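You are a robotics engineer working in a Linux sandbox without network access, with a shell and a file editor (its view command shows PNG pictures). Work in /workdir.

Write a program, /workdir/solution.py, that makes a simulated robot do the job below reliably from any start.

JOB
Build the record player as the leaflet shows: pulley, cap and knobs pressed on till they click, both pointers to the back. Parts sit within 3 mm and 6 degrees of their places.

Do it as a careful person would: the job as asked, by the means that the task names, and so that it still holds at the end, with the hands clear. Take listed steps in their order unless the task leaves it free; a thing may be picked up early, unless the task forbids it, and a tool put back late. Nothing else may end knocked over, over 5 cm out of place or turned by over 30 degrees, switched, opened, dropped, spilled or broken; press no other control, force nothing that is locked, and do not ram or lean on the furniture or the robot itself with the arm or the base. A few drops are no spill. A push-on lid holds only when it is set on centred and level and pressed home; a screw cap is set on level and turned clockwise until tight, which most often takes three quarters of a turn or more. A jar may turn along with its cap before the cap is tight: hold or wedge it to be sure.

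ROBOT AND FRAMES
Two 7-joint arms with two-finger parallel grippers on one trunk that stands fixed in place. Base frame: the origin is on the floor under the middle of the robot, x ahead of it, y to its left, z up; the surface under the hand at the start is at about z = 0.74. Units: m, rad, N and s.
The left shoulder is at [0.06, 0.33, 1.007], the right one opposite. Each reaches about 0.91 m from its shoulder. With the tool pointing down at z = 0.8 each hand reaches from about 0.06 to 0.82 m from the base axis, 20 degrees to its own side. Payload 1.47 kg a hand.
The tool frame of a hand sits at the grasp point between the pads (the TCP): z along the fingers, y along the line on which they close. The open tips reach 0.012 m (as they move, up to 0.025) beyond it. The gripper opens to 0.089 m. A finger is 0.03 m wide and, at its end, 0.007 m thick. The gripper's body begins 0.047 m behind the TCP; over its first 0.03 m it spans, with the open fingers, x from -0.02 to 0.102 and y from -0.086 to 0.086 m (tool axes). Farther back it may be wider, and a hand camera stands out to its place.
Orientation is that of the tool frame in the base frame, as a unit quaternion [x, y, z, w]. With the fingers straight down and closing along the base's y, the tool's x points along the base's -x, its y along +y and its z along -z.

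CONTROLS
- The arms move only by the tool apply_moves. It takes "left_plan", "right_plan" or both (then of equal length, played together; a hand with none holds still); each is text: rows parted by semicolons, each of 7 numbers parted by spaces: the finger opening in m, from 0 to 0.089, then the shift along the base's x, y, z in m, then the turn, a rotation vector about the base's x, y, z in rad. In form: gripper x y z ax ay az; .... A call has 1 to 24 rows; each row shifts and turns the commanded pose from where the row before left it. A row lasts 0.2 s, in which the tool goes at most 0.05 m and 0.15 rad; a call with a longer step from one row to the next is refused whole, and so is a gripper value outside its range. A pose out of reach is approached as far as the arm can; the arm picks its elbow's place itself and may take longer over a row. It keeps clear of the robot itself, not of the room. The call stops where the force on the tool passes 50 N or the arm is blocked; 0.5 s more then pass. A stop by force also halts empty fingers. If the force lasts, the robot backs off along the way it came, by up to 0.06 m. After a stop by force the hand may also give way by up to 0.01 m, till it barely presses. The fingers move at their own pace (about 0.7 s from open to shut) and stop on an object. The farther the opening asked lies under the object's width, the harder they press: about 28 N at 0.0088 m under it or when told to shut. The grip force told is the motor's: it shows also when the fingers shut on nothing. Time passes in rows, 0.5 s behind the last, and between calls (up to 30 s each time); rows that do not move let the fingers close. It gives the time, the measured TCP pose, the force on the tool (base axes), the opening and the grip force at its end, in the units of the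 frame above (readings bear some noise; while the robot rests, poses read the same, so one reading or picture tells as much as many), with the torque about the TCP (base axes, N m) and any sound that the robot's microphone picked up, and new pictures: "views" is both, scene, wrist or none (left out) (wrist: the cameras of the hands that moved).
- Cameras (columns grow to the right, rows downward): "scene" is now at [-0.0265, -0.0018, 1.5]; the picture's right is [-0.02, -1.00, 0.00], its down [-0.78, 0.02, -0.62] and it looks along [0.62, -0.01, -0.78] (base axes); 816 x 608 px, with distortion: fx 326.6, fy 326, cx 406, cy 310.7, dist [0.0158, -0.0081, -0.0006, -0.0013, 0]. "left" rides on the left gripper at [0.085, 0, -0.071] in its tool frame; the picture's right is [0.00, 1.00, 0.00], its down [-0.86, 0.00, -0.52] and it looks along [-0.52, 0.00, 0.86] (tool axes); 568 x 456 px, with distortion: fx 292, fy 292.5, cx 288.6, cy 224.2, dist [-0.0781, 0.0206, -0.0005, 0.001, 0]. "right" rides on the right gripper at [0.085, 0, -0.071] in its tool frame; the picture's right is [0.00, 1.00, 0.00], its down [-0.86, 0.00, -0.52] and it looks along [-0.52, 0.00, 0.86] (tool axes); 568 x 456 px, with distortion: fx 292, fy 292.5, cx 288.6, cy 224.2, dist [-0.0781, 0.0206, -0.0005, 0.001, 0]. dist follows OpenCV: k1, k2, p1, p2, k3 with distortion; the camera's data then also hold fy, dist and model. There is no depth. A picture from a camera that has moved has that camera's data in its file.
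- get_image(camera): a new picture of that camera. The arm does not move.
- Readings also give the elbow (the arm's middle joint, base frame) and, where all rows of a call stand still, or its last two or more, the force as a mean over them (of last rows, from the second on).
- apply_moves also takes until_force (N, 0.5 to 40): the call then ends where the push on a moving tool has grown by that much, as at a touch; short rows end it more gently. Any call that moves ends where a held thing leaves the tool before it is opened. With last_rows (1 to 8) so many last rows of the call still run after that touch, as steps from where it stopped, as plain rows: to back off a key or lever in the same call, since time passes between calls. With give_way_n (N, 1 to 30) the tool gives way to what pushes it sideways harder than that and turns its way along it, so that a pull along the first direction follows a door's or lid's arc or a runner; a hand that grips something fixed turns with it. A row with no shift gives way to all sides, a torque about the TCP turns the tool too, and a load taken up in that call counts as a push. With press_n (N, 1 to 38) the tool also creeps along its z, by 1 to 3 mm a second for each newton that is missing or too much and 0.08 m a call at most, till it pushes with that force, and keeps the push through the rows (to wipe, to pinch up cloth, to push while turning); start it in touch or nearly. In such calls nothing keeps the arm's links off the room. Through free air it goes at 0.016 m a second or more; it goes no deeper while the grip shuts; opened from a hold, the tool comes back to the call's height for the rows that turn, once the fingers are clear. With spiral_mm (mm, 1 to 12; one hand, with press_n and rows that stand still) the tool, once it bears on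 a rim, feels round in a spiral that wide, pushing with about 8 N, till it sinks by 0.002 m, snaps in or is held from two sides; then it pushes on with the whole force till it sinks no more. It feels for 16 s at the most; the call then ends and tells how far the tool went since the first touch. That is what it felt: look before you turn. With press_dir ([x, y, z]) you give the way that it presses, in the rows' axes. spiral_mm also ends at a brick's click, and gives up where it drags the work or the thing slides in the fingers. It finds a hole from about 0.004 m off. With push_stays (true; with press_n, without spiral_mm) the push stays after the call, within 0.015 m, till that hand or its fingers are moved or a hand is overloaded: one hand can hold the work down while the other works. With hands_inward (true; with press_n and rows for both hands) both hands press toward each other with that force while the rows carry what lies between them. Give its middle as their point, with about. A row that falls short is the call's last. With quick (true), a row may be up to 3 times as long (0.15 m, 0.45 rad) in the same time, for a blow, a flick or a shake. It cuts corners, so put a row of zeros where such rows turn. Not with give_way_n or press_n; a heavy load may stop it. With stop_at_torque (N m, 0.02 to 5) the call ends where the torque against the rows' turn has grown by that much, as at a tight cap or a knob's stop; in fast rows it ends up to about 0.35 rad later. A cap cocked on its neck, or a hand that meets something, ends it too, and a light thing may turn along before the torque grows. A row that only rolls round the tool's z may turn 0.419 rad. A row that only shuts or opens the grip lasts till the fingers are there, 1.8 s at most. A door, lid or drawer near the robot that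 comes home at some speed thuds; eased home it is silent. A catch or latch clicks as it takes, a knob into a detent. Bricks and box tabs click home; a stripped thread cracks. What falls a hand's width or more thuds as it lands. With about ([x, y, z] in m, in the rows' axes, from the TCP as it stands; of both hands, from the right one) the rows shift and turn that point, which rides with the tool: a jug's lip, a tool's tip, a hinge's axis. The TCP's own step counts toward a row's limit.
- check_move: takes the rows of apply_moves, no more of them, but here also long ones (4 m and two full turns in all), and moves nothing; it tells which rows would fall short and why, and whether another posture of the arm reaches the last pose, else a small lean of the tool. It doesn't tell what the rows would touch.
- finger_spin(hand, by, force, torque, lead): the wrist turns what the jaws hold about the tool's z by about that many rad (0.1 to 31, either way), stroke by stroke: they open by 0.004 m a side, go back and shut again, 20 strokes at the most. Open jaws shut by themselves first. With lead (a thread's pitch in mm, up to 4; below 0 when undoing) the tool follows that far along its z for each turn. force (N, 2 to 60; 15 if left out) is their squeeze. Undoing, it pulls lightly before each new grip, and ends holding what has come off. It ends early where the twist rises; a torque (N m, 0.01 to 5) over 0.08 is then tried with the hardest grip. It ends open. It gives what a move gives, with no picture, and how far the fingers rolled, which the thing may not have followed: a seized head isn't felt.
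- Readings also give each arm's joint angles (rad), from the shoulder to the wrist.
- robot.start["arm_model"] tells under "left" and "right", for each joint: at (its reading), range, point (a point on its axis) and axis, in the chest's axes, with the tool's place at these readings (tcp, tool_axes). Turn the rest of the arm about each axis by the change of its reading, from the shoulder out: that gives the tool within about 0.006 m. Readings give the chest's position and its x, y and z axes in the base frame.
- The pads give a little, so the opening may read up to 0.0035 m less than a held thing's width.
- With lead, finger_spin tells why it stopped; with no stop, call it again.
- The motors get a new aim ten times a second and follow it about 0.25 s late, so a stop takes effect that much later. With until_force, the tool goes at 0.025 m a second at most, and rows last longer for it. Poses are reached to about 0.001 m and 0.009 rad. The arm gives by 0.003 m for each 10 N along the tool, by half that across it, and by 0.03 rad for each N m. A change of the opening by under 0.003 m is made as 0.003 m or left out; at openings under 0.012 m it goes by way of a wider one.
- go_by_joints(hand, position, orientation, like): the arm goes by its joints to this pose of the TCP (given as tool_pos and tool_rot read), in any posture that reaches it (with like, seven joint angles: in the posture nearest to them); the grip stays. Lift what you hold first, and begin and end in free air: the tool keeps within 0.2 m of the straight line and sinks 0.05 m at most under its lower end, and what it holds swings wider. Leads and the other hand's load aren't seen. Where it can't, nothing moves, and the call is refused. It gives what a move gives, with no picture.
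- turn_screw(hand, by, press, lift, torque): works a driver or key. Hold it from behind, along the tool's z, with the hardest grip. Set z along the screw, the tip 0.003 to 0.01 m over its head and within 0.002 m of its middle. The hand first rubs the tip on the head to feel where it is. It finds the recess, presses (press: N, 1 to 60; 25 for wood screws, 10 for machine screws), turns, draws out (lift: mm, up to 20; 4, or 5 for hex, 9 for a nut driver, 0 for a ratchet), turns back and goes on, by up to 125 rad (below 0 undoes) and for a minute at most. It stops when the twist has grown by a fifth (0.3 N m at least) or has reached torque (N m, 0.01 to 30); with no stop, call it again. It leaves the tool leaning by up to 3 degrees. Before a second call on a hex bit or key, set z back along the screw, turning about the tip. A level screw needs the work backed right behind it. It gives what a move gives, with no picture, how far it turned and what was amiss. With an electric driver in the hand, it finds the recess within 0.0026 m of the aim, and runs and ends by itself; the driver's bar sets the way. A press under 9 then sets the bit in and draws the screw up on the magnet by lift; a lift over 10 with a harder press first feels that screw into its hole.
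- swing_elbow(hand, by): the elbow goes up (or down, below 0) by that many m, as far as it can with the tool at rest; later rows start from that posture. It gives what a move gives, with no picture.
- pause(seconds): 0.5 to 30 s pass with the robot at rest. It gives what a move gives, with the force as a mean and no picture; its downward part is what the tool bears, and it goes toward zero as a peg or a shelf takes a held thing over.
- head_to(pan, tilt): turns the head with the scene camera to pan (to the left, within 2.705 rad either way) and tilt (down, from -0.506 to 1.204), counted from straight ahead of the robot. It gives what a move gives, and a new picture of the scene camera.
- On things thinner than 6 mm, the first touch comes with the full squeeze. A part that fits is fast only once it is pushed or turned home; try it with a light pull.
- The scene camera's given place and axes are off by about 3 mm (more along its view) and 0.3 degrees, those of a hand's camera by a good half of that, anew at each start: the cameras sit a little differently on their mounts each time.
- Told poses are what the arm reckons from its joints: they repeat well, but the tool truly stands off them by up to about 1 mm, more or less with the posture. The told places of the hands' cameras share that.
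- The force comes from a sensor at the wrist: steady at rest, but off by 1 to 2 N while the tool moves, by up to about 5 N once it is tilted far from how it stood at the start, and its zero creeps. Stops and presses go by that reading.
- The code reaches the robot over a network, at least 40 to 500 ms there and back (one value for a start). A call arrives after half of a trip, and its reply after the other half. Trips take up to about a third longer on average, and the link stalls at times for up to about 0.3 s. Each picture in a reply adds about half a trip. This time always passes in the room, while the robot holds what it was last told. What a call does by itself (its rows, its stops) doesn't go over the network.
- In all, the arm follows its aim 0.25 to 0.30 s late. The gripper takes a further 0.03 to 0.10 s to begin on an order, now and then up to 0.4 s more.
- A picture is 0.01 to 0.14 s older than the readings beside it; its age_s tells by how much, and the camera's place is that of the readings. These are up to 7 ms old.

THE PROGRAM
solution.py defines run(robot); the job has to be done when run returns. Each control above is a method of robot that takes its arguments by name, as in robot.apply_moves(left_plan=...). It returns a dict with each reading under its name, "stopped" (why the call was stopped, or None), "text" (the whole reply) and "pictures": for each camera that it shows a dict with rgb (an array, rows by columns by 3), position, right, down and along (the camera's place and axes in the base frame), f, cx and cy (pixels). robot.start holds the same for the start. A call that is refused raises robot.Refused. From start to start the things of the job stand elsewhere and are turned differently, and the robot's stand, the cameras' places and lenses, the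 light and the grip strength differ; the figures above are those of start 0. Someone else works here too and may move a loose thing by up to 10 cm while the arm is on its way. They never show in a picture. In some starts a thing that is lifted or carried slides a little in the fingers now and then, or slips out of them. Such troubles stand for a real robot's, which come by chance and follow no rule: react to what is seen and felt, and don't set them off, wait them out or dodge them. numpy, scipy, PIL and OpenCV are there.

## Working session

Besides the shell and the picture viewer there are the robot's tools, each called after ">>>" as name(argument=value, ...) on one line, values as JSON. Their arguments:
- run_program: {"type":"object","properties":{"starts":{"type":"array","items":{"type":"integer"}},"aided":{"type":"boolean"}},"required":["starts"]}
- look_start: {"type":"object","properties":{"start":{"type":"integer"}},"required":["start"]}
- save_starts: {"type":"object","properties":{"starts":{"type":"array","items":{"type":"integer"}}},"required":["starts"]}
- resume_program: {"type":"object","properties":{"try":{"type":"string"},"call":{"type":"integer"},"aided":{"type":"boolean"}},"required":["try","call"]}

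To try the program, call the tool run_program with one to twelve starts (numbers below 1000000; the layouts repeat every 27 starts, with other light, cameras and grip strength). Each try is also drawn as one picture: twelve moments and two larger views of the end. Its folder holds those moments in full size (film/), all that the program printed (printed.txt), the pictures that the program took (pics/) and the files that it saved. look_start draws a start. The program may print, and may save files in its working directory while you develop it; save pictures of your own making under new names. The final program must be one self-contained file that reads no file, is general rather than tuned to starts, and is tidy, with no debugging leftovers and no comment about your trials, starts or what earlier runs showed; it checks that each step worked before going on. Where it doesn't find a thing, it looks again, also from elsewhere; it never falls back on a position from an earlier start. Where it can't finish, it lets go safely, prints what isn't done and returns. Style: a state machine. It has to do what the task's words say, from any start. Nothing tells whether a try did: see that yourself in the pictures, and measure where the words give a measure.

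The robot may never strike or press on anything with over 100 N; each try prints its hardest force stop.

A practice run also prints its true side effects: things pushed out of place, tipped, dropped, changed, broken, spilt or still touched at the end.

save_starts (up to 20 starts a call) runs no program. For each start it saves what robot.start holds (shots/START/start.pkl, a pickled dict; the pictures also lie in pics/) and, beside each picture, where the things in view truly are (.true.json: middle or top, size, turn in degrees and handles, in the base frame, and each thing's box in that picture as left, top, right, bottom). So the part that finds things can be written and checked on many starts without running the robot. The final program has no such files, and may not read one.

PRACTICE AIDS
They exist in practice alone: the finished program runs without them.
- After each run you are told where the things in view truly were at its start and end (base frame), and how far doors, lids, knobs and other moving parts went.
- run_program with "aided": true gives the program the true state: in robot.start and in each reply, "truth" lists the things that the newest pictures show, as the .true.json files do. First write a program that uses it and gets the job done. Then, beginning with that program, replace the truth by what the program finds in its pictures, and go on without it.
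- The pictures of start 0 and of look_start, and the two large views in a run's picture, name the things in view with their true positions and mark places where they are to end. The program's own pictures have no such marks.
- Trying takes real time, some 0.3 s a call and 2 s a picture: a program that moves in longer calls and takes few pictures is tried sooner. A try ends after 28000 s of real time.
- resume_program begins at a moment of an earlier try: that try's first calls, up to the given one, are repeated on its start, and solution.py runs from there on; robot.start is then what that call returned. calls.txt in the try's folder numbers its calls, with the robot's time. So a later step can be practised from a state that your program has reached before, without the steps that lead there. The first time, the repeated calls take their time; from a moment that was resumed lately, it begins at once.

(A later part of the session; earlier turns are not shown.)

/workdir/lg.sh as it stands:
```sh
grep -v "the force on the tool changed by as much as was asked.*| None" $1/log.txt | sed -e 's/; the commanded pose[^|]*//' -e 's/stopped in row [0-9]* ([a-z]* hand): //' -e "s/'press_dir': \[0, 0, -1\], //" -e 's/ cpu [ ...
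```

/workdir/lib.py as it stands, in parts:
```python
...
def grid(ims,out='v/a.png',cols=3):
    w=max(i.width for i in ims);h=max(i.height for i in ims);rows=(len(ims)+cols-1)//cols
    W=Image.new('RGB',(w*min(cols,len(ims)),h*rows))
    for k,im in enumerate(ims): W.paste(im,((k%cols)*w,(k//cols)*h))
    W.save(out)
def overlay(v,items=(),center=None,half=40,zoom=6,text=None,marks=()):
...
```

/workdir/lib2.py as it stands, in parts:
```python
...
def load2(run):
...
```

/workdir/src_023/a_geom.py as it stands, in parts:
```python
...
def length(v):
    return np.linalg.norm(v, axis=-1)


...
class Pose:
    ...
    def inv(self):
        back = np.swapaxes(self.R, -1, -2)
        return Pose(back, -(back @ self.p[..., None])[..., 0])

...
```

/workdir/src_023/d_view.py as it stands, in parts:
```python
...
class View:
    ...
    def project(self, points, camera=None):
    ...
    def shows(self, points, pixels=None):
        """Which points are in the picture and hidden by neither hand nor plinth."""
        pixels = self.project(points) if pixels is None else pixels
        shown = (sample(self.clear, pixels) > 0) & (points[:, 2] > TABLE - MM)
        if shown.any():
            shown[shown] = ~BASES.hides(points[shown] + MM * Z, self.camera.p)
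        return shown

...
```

```bash
cd /workdir && cat src/k_cell.py src/m_bench.py dev_log.py
```

```text
# ------------------------------------------------- both hands at the table

NO_LOAD = np.zeros((0, 3))


class Cell:
    """The two hands, and what is known of the things they move among."""

    def __init__(self, robot):
        self.link = Link(robot)
        self.hands = [Hand(self.link, side) for side in ("left", "right")]
        self.relief, self.working = FIXED, None

    @staticmethod
    def bulk(load=NO_LOAD):
        """Points all over a hand and its load, in the tool's frame."""
        return np.vstack([shape.skin(0.02) for shape in gripper(OPEN, 0.0) + gripper(0.0, 0.0)] + [load])

    def route(self, hand, start, goal, load=NO_LOAD):
        return hand.route(start, goal, self.relief, self.bulk(load), 0.03 if len(load) else 0.04)

    def use(self, hand):
        """Take the other hand out of this one's way, and get this one's arm into good posture."""
        if self.working not in (None, hand):
            self.park(self.working)
        self.working = hand
        if hand.tangled:
            self.park(hand)

    def park(self, hand):
        """Take an empty hand away from the table."""
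        if not hand.can_follow(self.route(hand, hand.pose, hand.parking)):
            hand.rise(max(0.2 - hand.pose.p[2], 0))
        if hand.follow(self.route(hand, hand.pose, hand.parking)) or hand.tangled:
            hand.untangle()

    def travel(self, hand, goal):
        stopped = hand.follow(self.route(hand, hand.pose, goal))
        if stopped:
            raise Trouble(f"the {hand.side} hand did not get through: {stopped}")

    def reaches(self, move, from_here=False):
        """Ask the robot whether it can make a move. The hand shuns poses that it cannot get to."""
        hand = move.hand
        if not from_here:
            self.use(hand)
        path = Pose.join([self.route(hand, hand.pose, move.take.raised(HOVER))] * (not from_here) + [move.take])
        for goal, poses in ((move.take, path), (move.put, Pose.join([path, self.route(hand, move.take, move.put)]))):
            if not hand.can_follow(poses):
                hand.shunned.append(goal)
                return False
        return True

    def spares_wrist(self, hand, goal):
        """Whether the wrist stays clear of everything if the hand goes straight on to a near pose."""
        return self.relief.gap(goal(hand.knuckle[None]), 40) > 0.06

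    def touch(self, hand, pose):
        """Feel down with shut fingers for something at a pose. Tells whether they rest on it."""
        self.use(hand)
        if hand.can_follow(Pose.join([self.route(hand, hand.pose, pose.raised(12 * MM)), pose])):
            hand.grip(0.0)
            self.travel(hand, pose.raised(12 * MM))
            if hand.feel(pose.raised(-4 * MM)):
                return True
            hand.rise(HOVER)
        hand.shunned.append(pose)
        return False

    def viewpoints(self, hand, target, distance, pitch, earlier=()):
        """Tool poses that show a point, from about that distance and pitch, and their costs; the best first."""
        azimuths, pitches, scales = combinations(np.arange(0, 360, 15) * DEG, np.arange(-30, 41, 10) * DEG,
                                                 (1, 1.2, 1.45, 1.8))
        cameras = Pose(tool_turn(azimuths, pitches)) @ CAMERA
        rays = cameras.R @ (0, -np.sin(0.15), np.cos(0.15)) * (distance * scales)[:, None]
        poses = Pose(cameras.R, target - rays) @ CAMERA.inv
        turn = np.abs(wrap(azimuths - tool_angles(hand.pose.R)[0]))
        cost = (hand.strain(poses) + np.abs(pitches - pitch) / (12 * DEG) + 8 * (scales - 1)
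                + turn / (60 * DEG) + length(poses.p - hand.pose.p) / 0.3)
        for view in earlier:
            apart = np.abs(wrap(azimuths - tool_angles(view.tool.R)[0]))
            cost += np.maximum(75 * DEG - apart, 0) / (12 * DEG)
        points = poses(self.bulk())
        sight = target - rays[:, None] * np.linspace(0.15, 1, 30)[:, None]
        cost[(self.relief.gap(points, 20) < 13 * MM) | (points[..., 2].min(1) < BOARD + 41 * MM)] = np.inf
        cost[self.relief.gap(sight, 5) < 0] += 8
        order = np.argsort(cost)[:np.isfinite(cost).sum()]
        return poses[order], cost[order]

    def look_at(self, hand, target, distance, pitch, earlier=()):
        """A picture of a point, taken from another side than the earlier views; None if the hand gets no view."""
        self.use(hand)
        hand.opening = OPEN
        poses, _ = self.viewpoints(hand, np.array(target), distance, pitch, earlier)
        for k in range(0, min(len(poses), 24), 3):
            path = self.route(hand, hand.pose, poses[k])
            if hand.can_follow(path) and not hand.follow(path):
                return hand.look()
        return None


# --------------------------------------------- what is known about the parts

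class Bench(Cell):
    """The cell with its parts: every likely fit of a loose one, and those that are on their seats."""

    EVERYWHERE = np.array([(TABLE_EDGE, 0.2), (-0.58, 0.58)])
    STATIONS = [(0.06, 0.25), (0.04, 0.41), (-0.15, 0.41), (-0.13, 0.24), (-0.19, 0.08)]

    def __init__(self, robot):
        super().__init__(robot)
        self.fits, self.loose, self.placed, self.ground = [], [], {}, GROUND

    def around(self, part):
        """The relief of everything but one part."""
        others = [other for other in self.loose if other is not part] + list(self.placed.values())
        return FIXED.plus([(other.kind.shape, other.pose) for other in others])

    def neighbours(self, part):
        """The loose parts near one, the nearest first."""
        gaps = {other: other.distance(part.pose(part.kind.skin)).min() for other in self.loose if other is not part}
        return sorted((other for other in gaps if gaps[other] < 0.035), key=gaps.get)

    def revise(self, gone=(), found=()):
        """Forget some fits and take in others."""
        fits, placed = [part for part in self.fits if part not in gone] + list(found), list(self.placed.values())
        self.fits = [part for kind in KINDS for part in choose([part for part in fits if part.kind is kind], placed)]
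        self.loose = choose([part for part in self.fits if part.merit > 0.6 * part.kind.sure])
        flat = [part for part in placed + self.loose if part.kind is PLATTER or (part.kind is WHEEL and part.pinned)]
        self.ground = GROUND.plus([(part.kind.shape, part.pose) for part in flat])
        self.relief = self.around(None)

    def forget(self, part):
        self.revise(gone=[other for other in self.fits if other.overlaps(part)])

    def search(self, views, area, tries):
        """Replace what was known of an area by what the views show; gives the new fits."""
        kinds = {kind for kind, name, _ in STEPS if name not in self.placed}
        seen = [part for part in self.fits if (np.diff(area - part.middle[:2, None] > 0).all()
                                               and best_views(views, part.middle))]
        found = candidates(kinds, views, area, self.ground, tries)
        found += [settle(part.kind, part.pose, best_views(views, part.middle), self.ground)
                  for part in seen if part in self.loose]
        sure = [part for part in found if part.merit > part.kind.sure]
        stale = [part for part in self.fits if any(new.kind is part.kind and new.overlaps(part) for new in sure)]
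        self.revise(seen + stale, found)
        return found

    def near(self, place, reach):
        return np.clip(place[:2, None] + (-reach, reach), *self.EVERYWHERE.T[:, :, None])

    def survey(self, turn):
        """Look over the whole table; on later turns from other places, and over the deck too."""
        views = []
        for hand in sorted(self.hands, key=lambda hand: hand is not self.working):
            stations = np.array(self.STATIONS + [(0.0, 0.06), (-0.05, 0.52)] * (turn > 0))
            stations += 0.03 * min(turn, 1) * yawed(2.1 * turn)[:2, 0]
            own = [self.look_at(hand, (x, hand.sign * y, self.ground.height(np.array([x, y]))),
                                0.26 - 0.02 * min(turn, 3), (20, -10)[turn % 2] * DEG) for x, y in stations]
            views += [view for view in own if view]
            tints = [view.yellowness(square(0.38, 0.02) * (0.3, 1, 0) + BOARD * Z) for view in own if view]
            hand.tint = np.median(np.concatenate(tints)) if tints else hand.tint
        self.search(views, self.EVERYWHERE, 3 + 2 * min(turn, 1))

    def views_of(self, target, distance, pitch, count=2, earlier=()):
        """Pictures of a point from different sides, by the hand that gets them most easily."""
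        def effort(hand):
            costs = self.viewpoints(hand, target, distance, pitch)[1]
            return np.r_[costs, np.full(12, 50)][:12].mean() - (hand is self.working)

        views = []
        for hand in sorted(self.hands, key=effort):
            for _ in range(count - len(views)):
                view = self.look_at(hand, target, distance, pitch, views + list(earlier))
                views += [view] if view else []
        if not views:
            raise Trouble("neither hand gets a view of the place")
        return views

    def close_views(self, part, pitch, earlier=()):
        size = np.ptp(part.kind.skin[:, 0])
        return self.views_of(part.pose(part.kind.centre), 0.2 if size > 0.1 else 0.14, pitch, earlier=earlier)

    def look_round(self, place):
        """Search the surroundings of a place from which a part has gone."""
        self.search(self.views_of(place, 0.27, 0.0, 3), self.near(place, 0.16), 4)


import pickle, time as _time
_T={'idler wheel':WHEEL,'platter':PLATTER,'pickup arm':ARM,'counterweight':WEIGHT,'motor pulley':PULLEY,'idler cap':CAP,'pointer knob':KNOB}
def _f(v,k=1e3): return '('+','.join('%.1f'%(x*k) for x in v)+')'
DROP=1
def run(robot):
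    rng=np.random.default_rng(int(robot.start['pictures']['scene']['rgb'].sum()))
    A=Assembly(robot); link=A.link; log=open('log.txt','w'); saved=[]; last={'truth':[]}
    def say(*a): print(*a,file=log,flush=True)
    plain=link.call; jl=open('joints.txt','w')
    def call(control,**a):
        if DROP and control=='apply_moves' and last.get('state')=='carry':
            key=[k for k in a if k.endswith('plan')][0]; rows=a[key].split(';')
            if len(rows)>6 and last.get('drops',{}).get(A.name,0)<DROP and rng.random()<0.8:
                last.setdefault('drops',{})[A.name]=last.get('drops',{}).get(A.name,0)+1
                k=rng.integers(len(rows)//3,len(rows)); a[key]=';'.join(rows[:k]+['%.4f '%(A.move.width+0.006)+x.split(' ',1)[1] for x in rows[k:k+2]])
                r=dict(plain(control,**a)); r['stopped']='DEV DROP'; last['n']+=1; h=A.move.hand; say('      #%d dev drop at'%last['n'],_f((h.pose@A.move.grasp).p)); return r
        r=plain(control,**a); last['n']=last.get('n',0)+1
        if control in('apply_moves','go_by_joints'):
            sd=a.get('hand') or ('left' if 'left_plan' in a else 'right'); h=A.hands[sd=='right']
            print('#%d'%last['n'],last.get('state'),sd,_f(h.pose.p),_f(tool_angles(h.pose.R),1/DEG),'q',np.round(r[sd+'_joint angles'],2).tolist(),'elbow',r[sd+'_elbow'],file=jl,flush=True)
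        if control=='get_image':
            last['pic']=dict(r['pictures'][a['camera']]); last['pic']['rgb']=cv2.imencode('.png',last['pic']['rgb'])[1]; t=r.get('truth') or []
            last['truth']=t['things'] if isinstance(t,dict) else t
        if control!='check_move' and (r.get('stopped') or r.get('heard') not in (None,'','nothing')):
            say('      #%d'%last['n'],{k:v for k,v in a.items() if 'plan' not in k},'|',r.get('stopped'),'|',r.get('heard'))
        if control=='check_move' and 'fall short' in r['text']: say('      #%d check:'%last['n'],r['text'][:150])
        return r
    link.call=call
    look=Hand.look
    def look2(h):
        v=look(h); saved.append(dict(tag=last.get('state'),name=A.name,n=last['n'],side=h.side,pic=last['pic'],tool=(v.told.R.copy(),v.told.p.copy()),width=v.width,truth=last['truth'])); return v
    Hand.look=look2
    def true(kind,pose,h):
        c=pose(kind.centre); T=[(h.deck.inv(np.array(t['centre'],float))-c,t) for t in last['truth'] if _T.get(t['name']) is kind]
        if not T: return ''
        e,t=min(T,key=lambda x:length(x[0])); return ' true-off %s tilt %s yaw %s'%(_f(e),t['tilt'],t['yaw'])
    def wrap_state(name):
        f=getattr(A,name)
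        def g():
            last['state']=name; c0=_time.process_time(); head='#%d t%.0f %s %s'%(last.get('n',0),link.reading['time_s'],name.upper(),A.name)
            try: nxt=f()
            except Trouble as e: say(head,'TROUBLE',e); raise
            x=''; m=A.move; p=A.part
            if name in('locate','check','clear') and p and nxt.name not in('SURVEY',) and (name!='locate' or nxt.name=='PLAN'): x='at %s tilt %.1f yaw %.1f merit %.0f share %.2f'%(_f(p.pose.p),p.pose.tilt/DEG,p.pose.yaw/DEG,p.merit,p.share)+true(p.kind,p.pose,A.bench.working)
            if name=='survey': x=' '.join('%s:%.0f%s'%(q.kind.name[:3],q.merit,_f(q.middle[:2])) for q in A.bench.loose)
            if name=='plan' and nxt.name=='PICK': x='%s %s w%.0f take %s put %s at %s lean %.0f cost %.1f grasp %s'%(m.hand.side,'SEAT' if m.seats else 'stage',m.width*1e3,_f(tool_angles(m.take.R),1/DEG),_f(tool_angles(m.put.R),1/DEG),_f((m.put@m.grasp).p),(m.put@m.grasp).tilt/DEG,m.cost,_f(m.grasp(m.part.kind.middle)-Z*tip_reach(m.width)))
            if name=='pick': x='width %.1f hover share %.2f shift %s'%(m.hand.width*1e3,m.part.share,_f(m.part.pose.p-p.pose.p))
            if name=='carry' and last['truth']:
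                m.hand.look(); x='width %.1f'%(m.hand.width*1e3)+true(m.part.kind,m.hand.pose@m.grasp,m.hand)
            if name=='seat': x='end %s'%_f(last['rel'])
            if name=='stage': x='end %s'%_f(last['rel'])
            say(head,'->',nxt.name,x,'cpu %.0f'%(_time.process_time()-c0)); return nxt
        setattr(A,name,g)
    for st in State:
        if st is not State.END: wrap_state(st.name.lower())
    lg=A.let_go
    def let_go(): last['rel']=A.move.hand.pose.p-A.move.put.p; lg()
    A.let_go=let_go
    try: A.run()
    finally:
        say('END t%.0f calls %d'%(link.reading['time_s'],last['n']))
        pickle.dump(dict(views=saved,cal={h.side:(h.deck.R.copy(),h.deck.p.copy(),h.mount) for h in A.hands},tint={h.side:h.tint for h in A.hands}),open('data.pkl','wb'))
```

```bash
cd /workdir && cat src/z_main.py lib2.py
```

```text
# ------------------------------------------------------- the state machine

State = Enum("State", "CALIBRATE SURVEY LOCATE PLAN CLEAR DRAG PICK CARRY SEAT STAGE CHECK PRESS TURN RECOVER END")


class Assembly:
    """Each state is a method that does its work, checks it and gives the next state.

    A step goes LOCATE, PLAN, PICK, CARRY, SEAT, CHECK, and PRESS if the part is to click. A part
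    that cannot go straight onto its pin is first stood up (STAGE), freed of another (CLEAR) or
    pulled into the open (DRAG). At the end what does not click, and the first knob, is checked again.
    """

    # How much of its patience with a step it spends on each visit to a state.
    PATIENCE = 120
    EFFORT = {State.CALIBRATE: 20, State.SURVEY: 20, State.LOCATE: 1, State.CLEAR: 3, State.DRAG: 4,
              State.CHECK: 3, State.PRESS: 5, State.TURN: 10, State.RECOVER: 3}

    def __init__(self, robot):
        self.bench = Bench(robot)
        self.link, self.hands = self.bench.link, self.bench.hands
        self.agenda = [(step, State.LOCATE) for step in STEPS] + [(step, State.CHECK) for step in STEPS[3:-1]]
        self.clicked, self.surveys = set(), 0
        self.part = self.move = self.holding = self.trouble = None
        self.begin((None, "deck", None), State.CALIBRATE)

    def run(self):
        state = State.CALIBRATE
        while state is not State.END and (self.holding or self.patient):
            self.visits[state] += 1
            try:
                state = getattr(self, state.name.lower())()
            except Trouble as trouble:
                print(f"{self.name}: {trouble}")
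                self.trouble, state = trouble, State.RECOVER
        self.finish()

    def begin(self, step, state):
        self.kind, self.name, self.seat_pose = step
        self.fallback, self.top, self.misses, self.views = state, np.zeros(3), [], []
        self.visits, self.clicks_before = Counter(), np.inf
        for hand in self.hands:
            hand.shunned = []
        self.bench.placed.pop(self.name, None)
        return state

    @property
    def patient(self):
        return sum(effort * self.visits[state] for state, effort in self.EFFORT.items()) < self.PATIENCE

    @property
    def fast(self):
        """Whether the part of this step has clicked home."""
        return self.kind.clicks and (self.name in self.clicked or self.link.clicks > self.clicks_before)

    def calibrate(self):
        """Find the deck with the scene camera, then let each hand measure it with its own."""
        bench, deck, attempt = self.bench, None, self.visits[State.CALIBRATE]
        for hand in self.hands:
            hand.deck = Pose(p=(2, 0, DECK_HEIGHT))
            bench.park(hand)
        for pan, tilt in ((0, 0.9), (0.35, 1.0), (-0.35, 1.0), (0, 0.7)):
            deck = deck or find_deck(View(self.link.call("head_to", pan=pan, tilt=tilt)["pictures"]["scene"]))
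        if deck is None:
            raise Trouble("it is not in sight")
        for hand in self.hands:
            hand.deck, hand.mount = deck, np.zeros(6)
        ends = (-0.025, 0.075, 0.01), (-0.02, -0.06, 0.01)
        for hand, (near, far) in zip(self.hands, (ends, ends[::-1])):
            views = []
            for spot, distance, pitch in ((near, 0.22, 20), (near, 0.15, -10), (near, 0.15, 30), (near, 0.15, -10),
                                          (far, 0.15, 10)):
                view = bench.look_at(hand, spot, distance + 0.01 * attempt, pitch * DEG, views * (spot is near))
                views += [view] if view else []
                if view and len(views) == 1:
                    calibrate(hand, views)
            if len(views) < 3 or min(calibrate(hand, views)) < 0.43 - 0.02 * attempt:
                raise Trouble(f"the {hand.side} camera does not make out its fittings")
            self.hands[1].deck = hand.deck
        self.begin(*self.agenda.pop(0))
        return State.SURVEY

    def survey(self):
        self.surveys += 1
        self.bench.survey(self.surveys - 1)
        return State.LOCATE

    def missed(self, part):
        return sum(length(part.middle - place) < 0.03 for place in self.misses)

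    def locate(self):
        """Look closely at the likeliest place of the part until it is seen for sure."""
        def promise(part):
            return part.merit * 0.4 ** self.missed(part) * (1 if part in bench.loose else 0.5)

        bench, self.fallback = self.bench, State.LOCATE
        lead = max((part for part in bench.fits if part.kind is self.kind), key=promise, default=None)
        if lead is None or promise(lead) < 0.25 * self.kind.sure:
            self.misses = []
            return State.SURVEY
        self.views = bench.close_views(lead, -10 * DEG, self.views if self.missed(lead) else ())
        found = bench.search(self.views, bench.near(lead.middle, 0.05), 6)
        found = [part for part in found if part.kind is self.kind and part in bench.loose]
        bar = self.kind.sure * max(0.9 ** (self.missed(lead) + self.surveys - 1), 0.65)
        self.part = max(found, key=promise, default=None)
        if self.part and self.part.merit > bar:
            self.part.aim(self.views)
            self.part.turn_up(3 * self.top + Z + off_board(self.part.middle))
            return State.PLAN
        self.misses.append(lead.middle)
        if not found and lead.merit > self.kind.sure:
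            bench.look_round(lead.middle)
        return State.LOCATE

    def plan(self):
        """Choose hand, hold and goal, and ask the robot whether it reaches them."""
        bench, part = self.bench, self.part
        wanted, fast = part.kind is self.kind, self.fast
        if not fast and any(other.covers(part) for other in bench.neighbours(part)):
            return State.CLEAR
        seat = self.seat_pose if wanted else next(seat for kind, _, seat in STEPS if kind is part.kind)
        planner = Planner(self.hands, part, seat, bench.ground, bench.around(part))
        for _ in range(12):
            self.move = planner.best(may_seat=wanted, may_stage=not fast)
            if self.move is None:
                break
            if bench.reaches(self.move):
                return State.PICK
        if fast:
            raise Trouble("no hold on it is in reach")
        crowded = wanted and bench.neighbours(part) and self.visits[State.CLEAR] <= self.visits[State.DRAG]
        return State.CLEAR if crowded else State.DRAG

    def clear(self):
        """Turn to a part that is in the way, so as to put it aside first."""
        bench = self.bench
        other = max(bench.neighbours(self.part), key=lambda other: other.covers(self.part))
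        self.views = bench.close_views(other, -10 * DEG)
        found = bench.search(self.views, bench.near(other.middle, 0.05), 6)
        found = [part for part in found if part.kind is other.kind and part in bench.loose]
        if not found:
            return State.LOCATE
        self.part = min(found, key=lambda part: length(part.middle - other.middle))
        self.part.aim(self.views)
        return State.PLAN

    def drag(self):
        """Lay the finger tips on a part that cannot be gripped where it lies, and pull it into the open."""
        bench, part = self.bench, self.part
        around = bench.around(part)
        for shift in ways_out(part, bench.ground, around)[:8]:
            touch = touching(self.hands, part.top, around, shift)
            if touch and bench.touch(*touch):
                hand = touch[0]
                hand.slide(hand.aimed.moved(shift), 3 * MM, press_n=4, press_dir=[0, 0, -1])
                hand.rise(HOVER)
                bench.forget(part)
                self.expect(part.kind, part.pose.moved(0.75 * shift))
                return State.LOCATE
        self.misses.append(part.middle)
        raise Trouble(f"no hand gets at the {part.kind.name}")

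    def pick(self):
        """Make sure that the part is still there, feel down round it and grip it."""
        bench, move, hand = self.bench, self.move, self.move.hand
        hand.grip(move.width + SPARE)
        bench.travel(hand, move.take.moved(HOVER * upward(move.take)))
        part = recognise(self.part, hand.look(), 0.45 * 0.6 ** self.missed(self.part))
        if part is None:
            self.misses.append(self.part.middle)
            raise Trouble(f"the {self.part.kind.name} is no longer where it was")
        move.correct(part)
        if not bench.spares_wrist(hand, move.take) or not bench.reaches(move, from_here=True):
            hand.shunned.append(move.take)
            raise Trouble("the arm's posture does not suit the move")
        hand.slide(move.take.moved(0.7 * HOVER * upward(move.take)))
        if hand.feel(move.take):
            if length(hand.pose.p - move.take.p) > 2.5 * MM:
                hand.shunned.append(move.take)
                raise Trouble("the fingers met something on the way down", part.middle)
            hand.rise(MM)
        hand.grip(move.width - 9 * MM)
        if not hand.holds(move.width):
            hand.shunned.append(move.take)
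            self.misses.append(self.part.middle)
            width = hand.width
            self.let_go()
            raise Trouble(f"the fingers closed to {width / MM:.0f} mm, which does not fit the {part.kind.name}")
        bench.forget(self.part)
        self.holding, move.take = move, hand.pose
        return State.TURN if self.fast else State.CARRY

    def carry(self):
        bench, move, hand = self.bench, self.move, self.move.hand
        above = move.put.raised(HOVER)
        stopped = hand.rise(HOVER, 0.012) or hand.follow(bench.route(hand, hand.pose, above, move.load))
        if stopped or not hand.holds(move.width):
            raise Trouble(f"carrying failed: {stopped or 'the part has left the fingers'}")
        if not bench.spares_wrist(hand, move.put):
            hand.shunned.append(move.put)
            raise Trouble("the wrist would come down on the table")
        return State.SEAT if move.seats else State.STAGE

    def seat(self):
        """Lower the part onto its pin. Where it sticks, let the pin guide it; where it bears on top, feel round."""
        def way_left():
            return hand.pose.p[2] - move.put.p[2]

        move, hand, mouth = self.move, self.move.hand, self.kind.depth - 2 * MM
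        self.clicks_before = self.link.clicks
        for _ in range(4):
            hand.feel(hand.aimed.raised(-way_left() - 4 * MM))
            before = way_left()
            if before < 2.5 * MM or self.fast or not hand.holds(move.width):
                break
            hand.press(8, give_way_n=1)
            if way_left() > max(before - 0.5 * MM, mouth - MM) and not self.fast:
                hand.press(10, spiral_mm=4)
            hand.rise(1.5 * MM)
        if way_left() > mouth and not self.fast:
            hand.shunned.append(move.put)
            raise Trouble("it does not go onto its pin")
        self.let_go()
        return State.CHECK

    def stage(self):
        """Put the part down where it can be taken better."""
        move, hand = self.move, self.move.hand
        hand.feel(move.put.raised(-5 * MM), 2)
        if hand.pose.p[2] - move.put.p[2] > 8 * MM:
            hand.shunned.append(move.put)
            raise Trouble("something is in the way where the part was to stand", move.put(move.grasp.p))
        self.let_go()
        self.expect(move.part.kind, move.put @ move.grasp)
        return State.LOCATE

    def expect(self, kind, pose):
        """Take a part to be at a place until pictures tell otherwise."""
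        self.bench.revise(found=[Part(kind, pose, 8 * kind.sure, 0.5)])
        self.misses, self.top = [], pose.axis * (kind is self.kind)

    def let_go(self):
        move, hand = self.move, self.move.hand
        hand.grip(move.width + SPARE)
        self.holding = None
        hand.slide(hand.pose.moved(HOVER * upward(hand.pose)), 0.012)

    def inspect(self, fast):
        """Whether the part is seen on its pin, at a first look or at a second one from other sides."""
        kind, seat, self.views = self.kind, self.seat_pose, []
        for pitch in (0, 20):
            self.views += self.bench.close_views(Part(kind, seat), pitch * DEG, self.views)
            lifts = [0] if fast else np.arange(0, kind.depth + 3 * MM, 3 * MM)
            fits = [refine(kind, seat.raised(lift), self.views) for lift in lifts]
            self.part = max(fits, key=lambda part: part.merit)
            self.part.aim(self.views)
            if self.part.merit > 0.7 * kind.sure and self.part.on_pin(seat, (5.5 if kind.clicks else 2.7) * MM):
                return True
        return False

    def check(self):
        """See whether the part sits as it should, and what is left to do to it."""
        bench, kind, seat = self.bench, self.kind, self.seat_pose
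        self.fallback, fast = State.CHECK, self.fast
        self.clicked |= {self.name} if fast else set()
        self.part = Part(kind, seat, kind.sure)
        bench.revise(found=[self.part])
        sits = (fast and not kind.aimed) or self.inspect(fast) or fast
        bench.forget(Part(kind, seat))
        straight = not kind.aimed or abs(self.part.pose.yaw) < (2.5 + 0.7 * self.visits[State.TURN]) * DEG
        if not sits or not (straight or kind.clicks):
            print(f"{self.name}: it does not sit as it should")
            self.expect(kind, self.part.pose)
            return State.LOCATE
        if kind.clicks and not fast:
            return State.PRESS
        if not straight:
            return State.PLAN
        bench.placed[self.name] = Part(kind, seat)
        bench.revise()
        return self.begin(*self.agenda.pop(0)) if self.agenda else State.END

    def press(self):
        """Press the part home with the tips of the shut fingers."""
        bench, self.clicks_before = self.bench, self.link.clicks
        touch = touching(self.hands, self.seat_pose(self.kind.height * Z), bench.relief)
        if not touch or not bench.touch(*touch):
            raise Trouble("no hand gets to press on it")
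        hand = touch[0]
        hand.press(min(20 + 6 * self.visits[State.PRESS], 38))
        hand.rise(HOVER)
        if not self.fast and self.visits[State.PRESS] > 3:
            print(f"{self.name}: no click was heard, but it goes no further")
            self.clicked.add(self.name)
        return State.CHECK

    def turn(self):
        """Turn a knob that is fast on its shaft until it points to the back."""
        hand = self.move.hand
        angles = np.linspace(0, -self.part.pose.yaw, int(abs(self.part.pose.yaw) / 0.1) + 2)[1:]
        hand.follow(self.seat_pose @ Pose(yawed(angles)) @ self.seat_pose.inv @ hand.aimed)
        self.let_go()
        return State.CHECK

    def recover(self):
        """Get the working hand empty and into free air, and look at any place that was not as expected."""
        hand, move = self.bench.working, self.holding
        try:
            if move:
                self.put_back(move)
            elif hand:
                hand.rise(HOVER)
            if self.trouble.place is not None:
                self.bench.look_round(self.trouble.place)
        except Trouble as trouble:
            print(f"{self.name}: {trouble}")
            self.holding = None
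        return self.fallback

    def put_back(self, move):
        """Set down what the hand still holds where it came from, or note where it has fallen."""
        hand, kind = move.hand, move.part.kind
        hand.hold_still()
        if hand.holds(move.width) and length(hand.pose.p - move.take.p) > 3 * MM:
            hand.rise(HOVER)
            if not hand.follow(self.bench.route(hand, hand.pose, move.take.raised(HOVER), move.load)):
                hand.feel(move.take.raised(-2 * MM), 2)
        pose = hand.pose @ move.grasp
        self.let_go()
        if not self.fast:
            self.expect(kind, pose.raised(-self.bench.ground.gap(pose(kind.skin))))

    def finish(self):
        try:
            if self.bench.working:
                self.bench.park(self.bench.working)
        except Trouble as trouble:
            print(f"the hand is not clear: {trouble}")
        undone = [name for _, name, _ in STEPS if name not in self.bench.placed]
        print("Not done: " + ", ".join(undone) if undone else "The record player is built.")


def run(robot):
    Assembly(robot).run()
from lib import *
def load2(run):
    path=glob.glob('/workdir/runs/%s/data.pkl'%run)[0]
    d=pickle.load(open(path,'rb')); H={k:FakeHand(k,v) for k,v in d['cal'].items()}
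    for k in H: H[k].tint=d['tint'][k]
    V=[]
    for e in d['views']:
        h=H[e['side']]; h.told=Pose(*e['tool']); h.width=e['width']; pic=dict(e['pic']); pic['rgb']=cv2.imdecode(pic['rgb'],1)
        v=View(pic,h); v.tag=e['tag']; v.n=e['n']; v.name=e['name']; v.truth=e['truth']; v.side=e['side']; V.append(v)
    d['V']=V; d['H']=H
    return d
```

```bash
cd /workdir && cat lib.py && for s in 163 164 166 167; do echo "== $s"; bash lg.sh runs/027_start$s 170 | grep -v "check:" | grep -n -A6 "dev drop" | tail -12; done
```

```text
import glob,pickle,sys,time,json,os
for f in sorted(glob.glob('/workdir/src/*.py')): exec(compile(open(f).read(),f,'exec'))
from PIL import Image,ImageDraw
np.set_printoptions(precision=4,suppress=True,linewidth=170)
def grid(ims,out='v/a.png',cols=3):
    w=max(i.width for i in ims);h=max(i.height for i in ims);rows=(len(ims)+cols-1)//cols
    W=Image.new('RGB',(w*min(cols,len(ims)),h*rows))
    for k,im in enumerate(ims): W.paste(im,((k%cols)*w,(k//cols)*h))
    W.save(out)
def overlay(v,items=(),center=None,half=40,zoom=6,text=None,marks=()):
    if center is None: box=(0,0,v.rgb.shape[1],v.rgb.shape[0])
    else:
        c=np.round(v.project(np.array(center))).astype(int); box=(c[0]-half,c[1]-half,c[0]+half,c[1]+half)
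    im=Image.fromarray((255*(v.rgb/255.)**0.75).astype(np.uint8)).crop(box); im=im.resize((int(im.width*zoom),int(im.height*zoom)),Image.BICUBIC); d=ImageDraw.Draw(im)
    for sh,po in items:
        P=po(sh.outline(po.inv(v.camera.p))[0]); P=P[v.shows(P)]
        for u in v.project(P):
            x,y=(u-box[:2]+0.5)*zoom; d.rectangle([x-(zoom>2),y-(zoom>2),x,y],fill=(0,255,255))
    for p in marks:
        x,y=(v.project(np.array(p))-box[:2]+0.5)*zoom; d.ellipse([x-2,y-2,x+2,y+2],fill=(255,0,255))
    im=im.rotate(180)
    if text: ImageDraw.Draw(im).text((3,3),text,fill=(255,255,0))
    return im
def shot_truth(s):
    T={}
    for f in glob.glob('/workdir/shots/%d/pics/*.true.json'%s):
        d=json.load(open(f)); d=d['things'] if isinstance(d,dict) else d
        for t in d: T[(t['name'],tuple(t['centre']))]=t
    return list(T.values())
class FakeHand:
    def __init__(s,side,cal):
        s.side=side; s.deck=Pose(cal[0],cal[1]); s.mount=cal[2].copy(); s.sign=1 if side=='left' else -1
def load(path):
    d=pickle.load(open(path,'rb'))
    H={k:FakeHand(k,v) for k,v in d['cal'].items()}
    V=[]
    for e in d['views']:
        h=H[e['side']]; h.told=Pose(*e['tool']); h.width=e['width']; v=View(e['pic'],h); v.tag=e['tag']; V.append(v)
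    d['V']=V; d['H']=H
    return d
DATA={int(f.split('start')[1].split('/')[0]):f for f in sorted(glob.glob('/workdir/runs/01[678]_start*/data.pkl'))}
def plinth_truth(s):
    T=shot_truth(s%27)+pickle.load(open(DATA[s],'rb'))['truth']
    for t in T:
        if 'plinth' in t['name']: return np.array([t['centre'][0],t['centre'][1],0.811])
        if 'board' in t['name']: return np.array([t['centre'][0]+0.03,t['centre'][1],0.811])
    return {11:np.array([0.727,0.125,0.811])}[s%27]
KN={'idler wheel':WHEEL,'platter':PLATTER,'pickup arm':ARM,'counterweight':WEIGHT,'motor pulley':PULLEY,'idler cap':CAP,'pointer knob':KNOB}
def truths(d,s):
    o=plinth_truth(s); return [(KN[t['name']],np.array(t['centre'])-o,t) for t in d['truth'] if t['name'] in KN]
def set_tints(d):
    P=square(0.5,0.02); P[:,2]=GROUND.height(P); P=P[(P[:,2]<-0.01)&(P[:,0]>-0.23)]
    for h in d['H'].values(): h.tint=np.median(np.concatenate([v.yellowness(P) for v in d['V'] if v.hand is h and v.tag=='survey']))
== 163
9-#96 t171 LOCATE pulley -> PLAN at (-83.1,-20.0,6.5) tilt 90.0 yaw 155.5 merit 42 share 0.45 true-off (0.1,-0.5,-0.6) tilt 90 yaw -123.0
10-#102 t177 PLAN pulley -> PICK left stage w13 take (-24.4,0.0,-0.0) put (35.6,82.0,-0.0) at (-89.0,59.3,0.9) lean 8 cost 18.2 grasp (-9.0,0.0,-4.8)
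11-#106 t185 PICK pulley -> CARRY width 12.9 hover share 0.65 shift (0.1,0.2,0.1)
12-#114 t196 CARRY pulley -> STAGE width 12.9 true-off (-0.5,-0.2,-0.6) tilt 8 yaw 38.0
--
26:      #176 dev drop at (-25.0,84.8,41.2)
27-#174 t287 CARRY idler wheel TROUBLE carrying failed: DEV DROP
28-#176 t292 RECOVER idler wheel -> LOCATE 
29-#179 t295 LOCATE idler wheel -> SURVEY 
30-#179 t295 SURVEY idler wheel -> LOCATE pla:970(57.3,325.8) pic:127(-149.6,-256.8) kno:108(-80.3,337.0) kno:61(-212.5,160.8) cou:57(-84.6,-268.8) cap:36(76.1,-278.5) cou:1
31-#223 t337 LOCATE idler wheel -> SURVEY 
32-#223 t337 SURVEY idler wheel -> LOCATE pla:827(58.1,326.4) pic:153(-149.2,-257.1) kno:93(-80.2,337.4) kno:68(-212.5,161.0) cou:66(-84.4,-268.9) cap:43(76.7,-278.6) cap:13
== 164
41-#235 t426 LOCATE cap -> PLAN at (-20.6,-77.5,0.0) tilt 0.0 yaw -16.7 merit 44 share 0.65 true-off (0.4,0.2,0.7) tilt 0 yaw -149.0
42-#241 t435 PLAN cap -> PICK left SEAT w14 take (-88.6,-0.0,-0.0) put (-18.6,0.0,-0.0) at (-24.0,84.7,15.2) lean 0 cost 6.3 grasp (10.0,0.0,-1.9)
43-#245 t444 PICK cap -> CARRY width 13.9 hover share 0.68 shift (0.0,-0.1,-0.1)
44-#253 t458 CARRY cap -> SEAT width 13.9 true-off (0.4,-1.1,0.1) tilt 1 yaw -78.0
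--
53:      #289 dev drop at (16.4,61.1,37.4)
54-#287 t515 CARRY platter TROUBLE carrying failed: DEV DROP
55-#289 t520 RECOVER platter -> LOCATE 
56-#292 t524 LOCATE platter -> SURVEY 
57-#292 t524 SURVEY platter -> LOCATE pic:227(15.1,-440.9) cou:65(71.0,-373.0) kno:43(-218.9,100.1) kno:26(-181.2,7.6) cpu 32
58-#336 t577 LOCATE platter -> SURVEY 
59-#336 t577 SURVEY platter -> LOCATE pic:173(15.2,-440.8) cou:78(71.3,-372.7) kno:50(-219.2,100.2) kno:21(-181.3,7.6) cpu 30
== 166
46-#314 t545 LOCATE cap -> PLAN at (-21.3,72.2,15.2) tilt 0.0 yaw -122.1 merit 47 share 0.67 true-off (-0.7,-0.6,-0.1) tilt 0 yaw 104.0 cpu 6
47-#320 t551 PLAN cap -> PICK left SEAT w14 take (-40.4,0.0,0.0) put (-20.4,0.0,0.0) at (-24.0,84.7,15.2) lean 0 cost 4.9 grasp (0.0,-0.0,-2.9)
48-#322 t551 PICK cap -> CARRY width 14.0 hover share 0.62 shift (-0.1,-0.2,0.0)
49-#330 t568 CARRY cap -> SEAT width 14.0 true-off (0.9,3.9,1.3) tilt 6 yaw 123.0
--
58:      #366 dev drop at (-0.5,63.7,36.9)
59-#364 t613 CARRY platter TROUBLE carrying failed: DEV DROP
60-#366 t618 RECOVER platter -> LOCATE 
61-#369 t621 LOCATE platter -> SURVEY 
62-#369 t621 SURVEY platter -> LOCATE pic:160(134.3,-317.8) kno:89(-190.1,241.9) kno:79(-148.0,42.5) cou:63(52.4,-270.9) cpu 34
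63-#418 t681 LOCATE platter -> SURVEY 
64-#418 t681 SURVEY platter -> LOCATE pic:155(134.8,-318.0) kno:91(-148.0,42.6) kno:89(-190.0,241.6) cou:76(52.3,-270.6) cpu 32
== 167
39-#226 t419 LOCATE cap -> PLAN at (-98.3,-58.2,0.9) tilt 7.4 yaw -0.2 merit 36 share 0.62 true-off (0.2,0.4,0.4) tilt 13 yaw -56.0
40-#232 t427 PLAN cap -> PICK left SEAT w14 take (-128.6,0.0,1.3) put (-48.5,7.3,0.0) at (-24.0,84.7,15.2) lean 0 cost 7.1 grasp (-10.0,-0.0,-2.3)
41-#234 t427 PICK cap -> CARRY width 14.0 hover share 0.59 shift (0.4,0.9,0.1)
42-#243 t448 CARRY cap -> SEAT width 13.6 true-off (-0.2,0.1,1.4) tilt 4 yaw 35.0
--
51:      #279 dev drop at (-3.4,152.2,37.4)
52-#277 t502 CARRY platter TROUBLE carrying failed: DEV DROP
53-#279 t506 RECOVER platter -> LOCATE 
54-#282 t511 LOCATE platter -> SURVEY 
55-#282 t511 SURVEY platter -> LOCATE kno:95(-221.8,31.1) kno:90(-194.0,266.0) cou:77(89.1,-167.1) cpu 35
56-#326 t564 LOCATE platter -> SURVEY 
57-#326 t564 SURVEY platter -> LOCATE kno:91(-194.3,266.8) kno:89(-222.2,31.4) cou:67(89.5,-167.0) kno:15(-23.2,-106.1) cou:13(-20.7,-74.6) cpu 29
```

```bash
cd /workdir && cat > t40.py <<'EOF'
from lib2 import *
ims=[]
for s,nm in ((163,'idler wheel'),(164,'platter'),(166,'platter'),(167,'platter')):
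    d=load2('027_start%d'%s)
    V=[v for v in d['V'] if v.tag=='survey' and v.name==nm and v.n>150]
    out=[]
    for v in V:
        T=[t for t in v.truth if t['name']==nm]
        if not T: continue
        c=v.hand.deck.inv(np.array(T[0]['centre'],float))
        px=v.project(c); 
        if v.shows(c[None]+0.02*Z)[0]: out.append((length(px-v.centre),v,c,T[0]))
    out.sort(key=lambda x:x[0])
    print(s,len(V),len(out),out[0][2],out[0][3])
    for _,v,c,t in out[:3]: ims.append(overlay(v,zoom=0.8,text='%d n%d'%(s,v.n),marks=[c]))
grid(ims,cols=3)
EOF
python3 t40.py
```

```text
163 84 12 [0.0001 0.0229 0.0199] {'name': 'idler wheel', 'centre': [0.627, 0.148, 0.831], 'size': [0.042, 0.042, 0.009], 'yaw': 133.0, 'tilt': 52, 'foot_top_z': [0.807, 0.855]}
164 84 8 [0.0471 0.1197 0.0214] {'name': 'platter', 'centre': [0.724, 0.195, 0.832], 'size': [0.17, 0.17, 0.038], 'yaw': 89.0, 'tilt': 16, 'foot_top_z': [0.78, 0.885]}
166 84 14 [-0.022   0.1626  0.0049] {'name': 'platter', 'centre': [0.605, 0.138, 0.816], 'size': [0.17, 0.17, 0.038], 'yaw': -166.0, 'tilt': 36, 'foot_top_z': [0.738, 0.893]}
167 84 14 [-0.0053  0.2085 -0.0099] {'name': 'platter', 'centre': [0.671, 0.184, 0.801], 'size': [0.17, 0.17, 0.038], 'yaw': -174.0, 'tilt': 23, 'foot_top_z': [0.747, 0.855]}
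```

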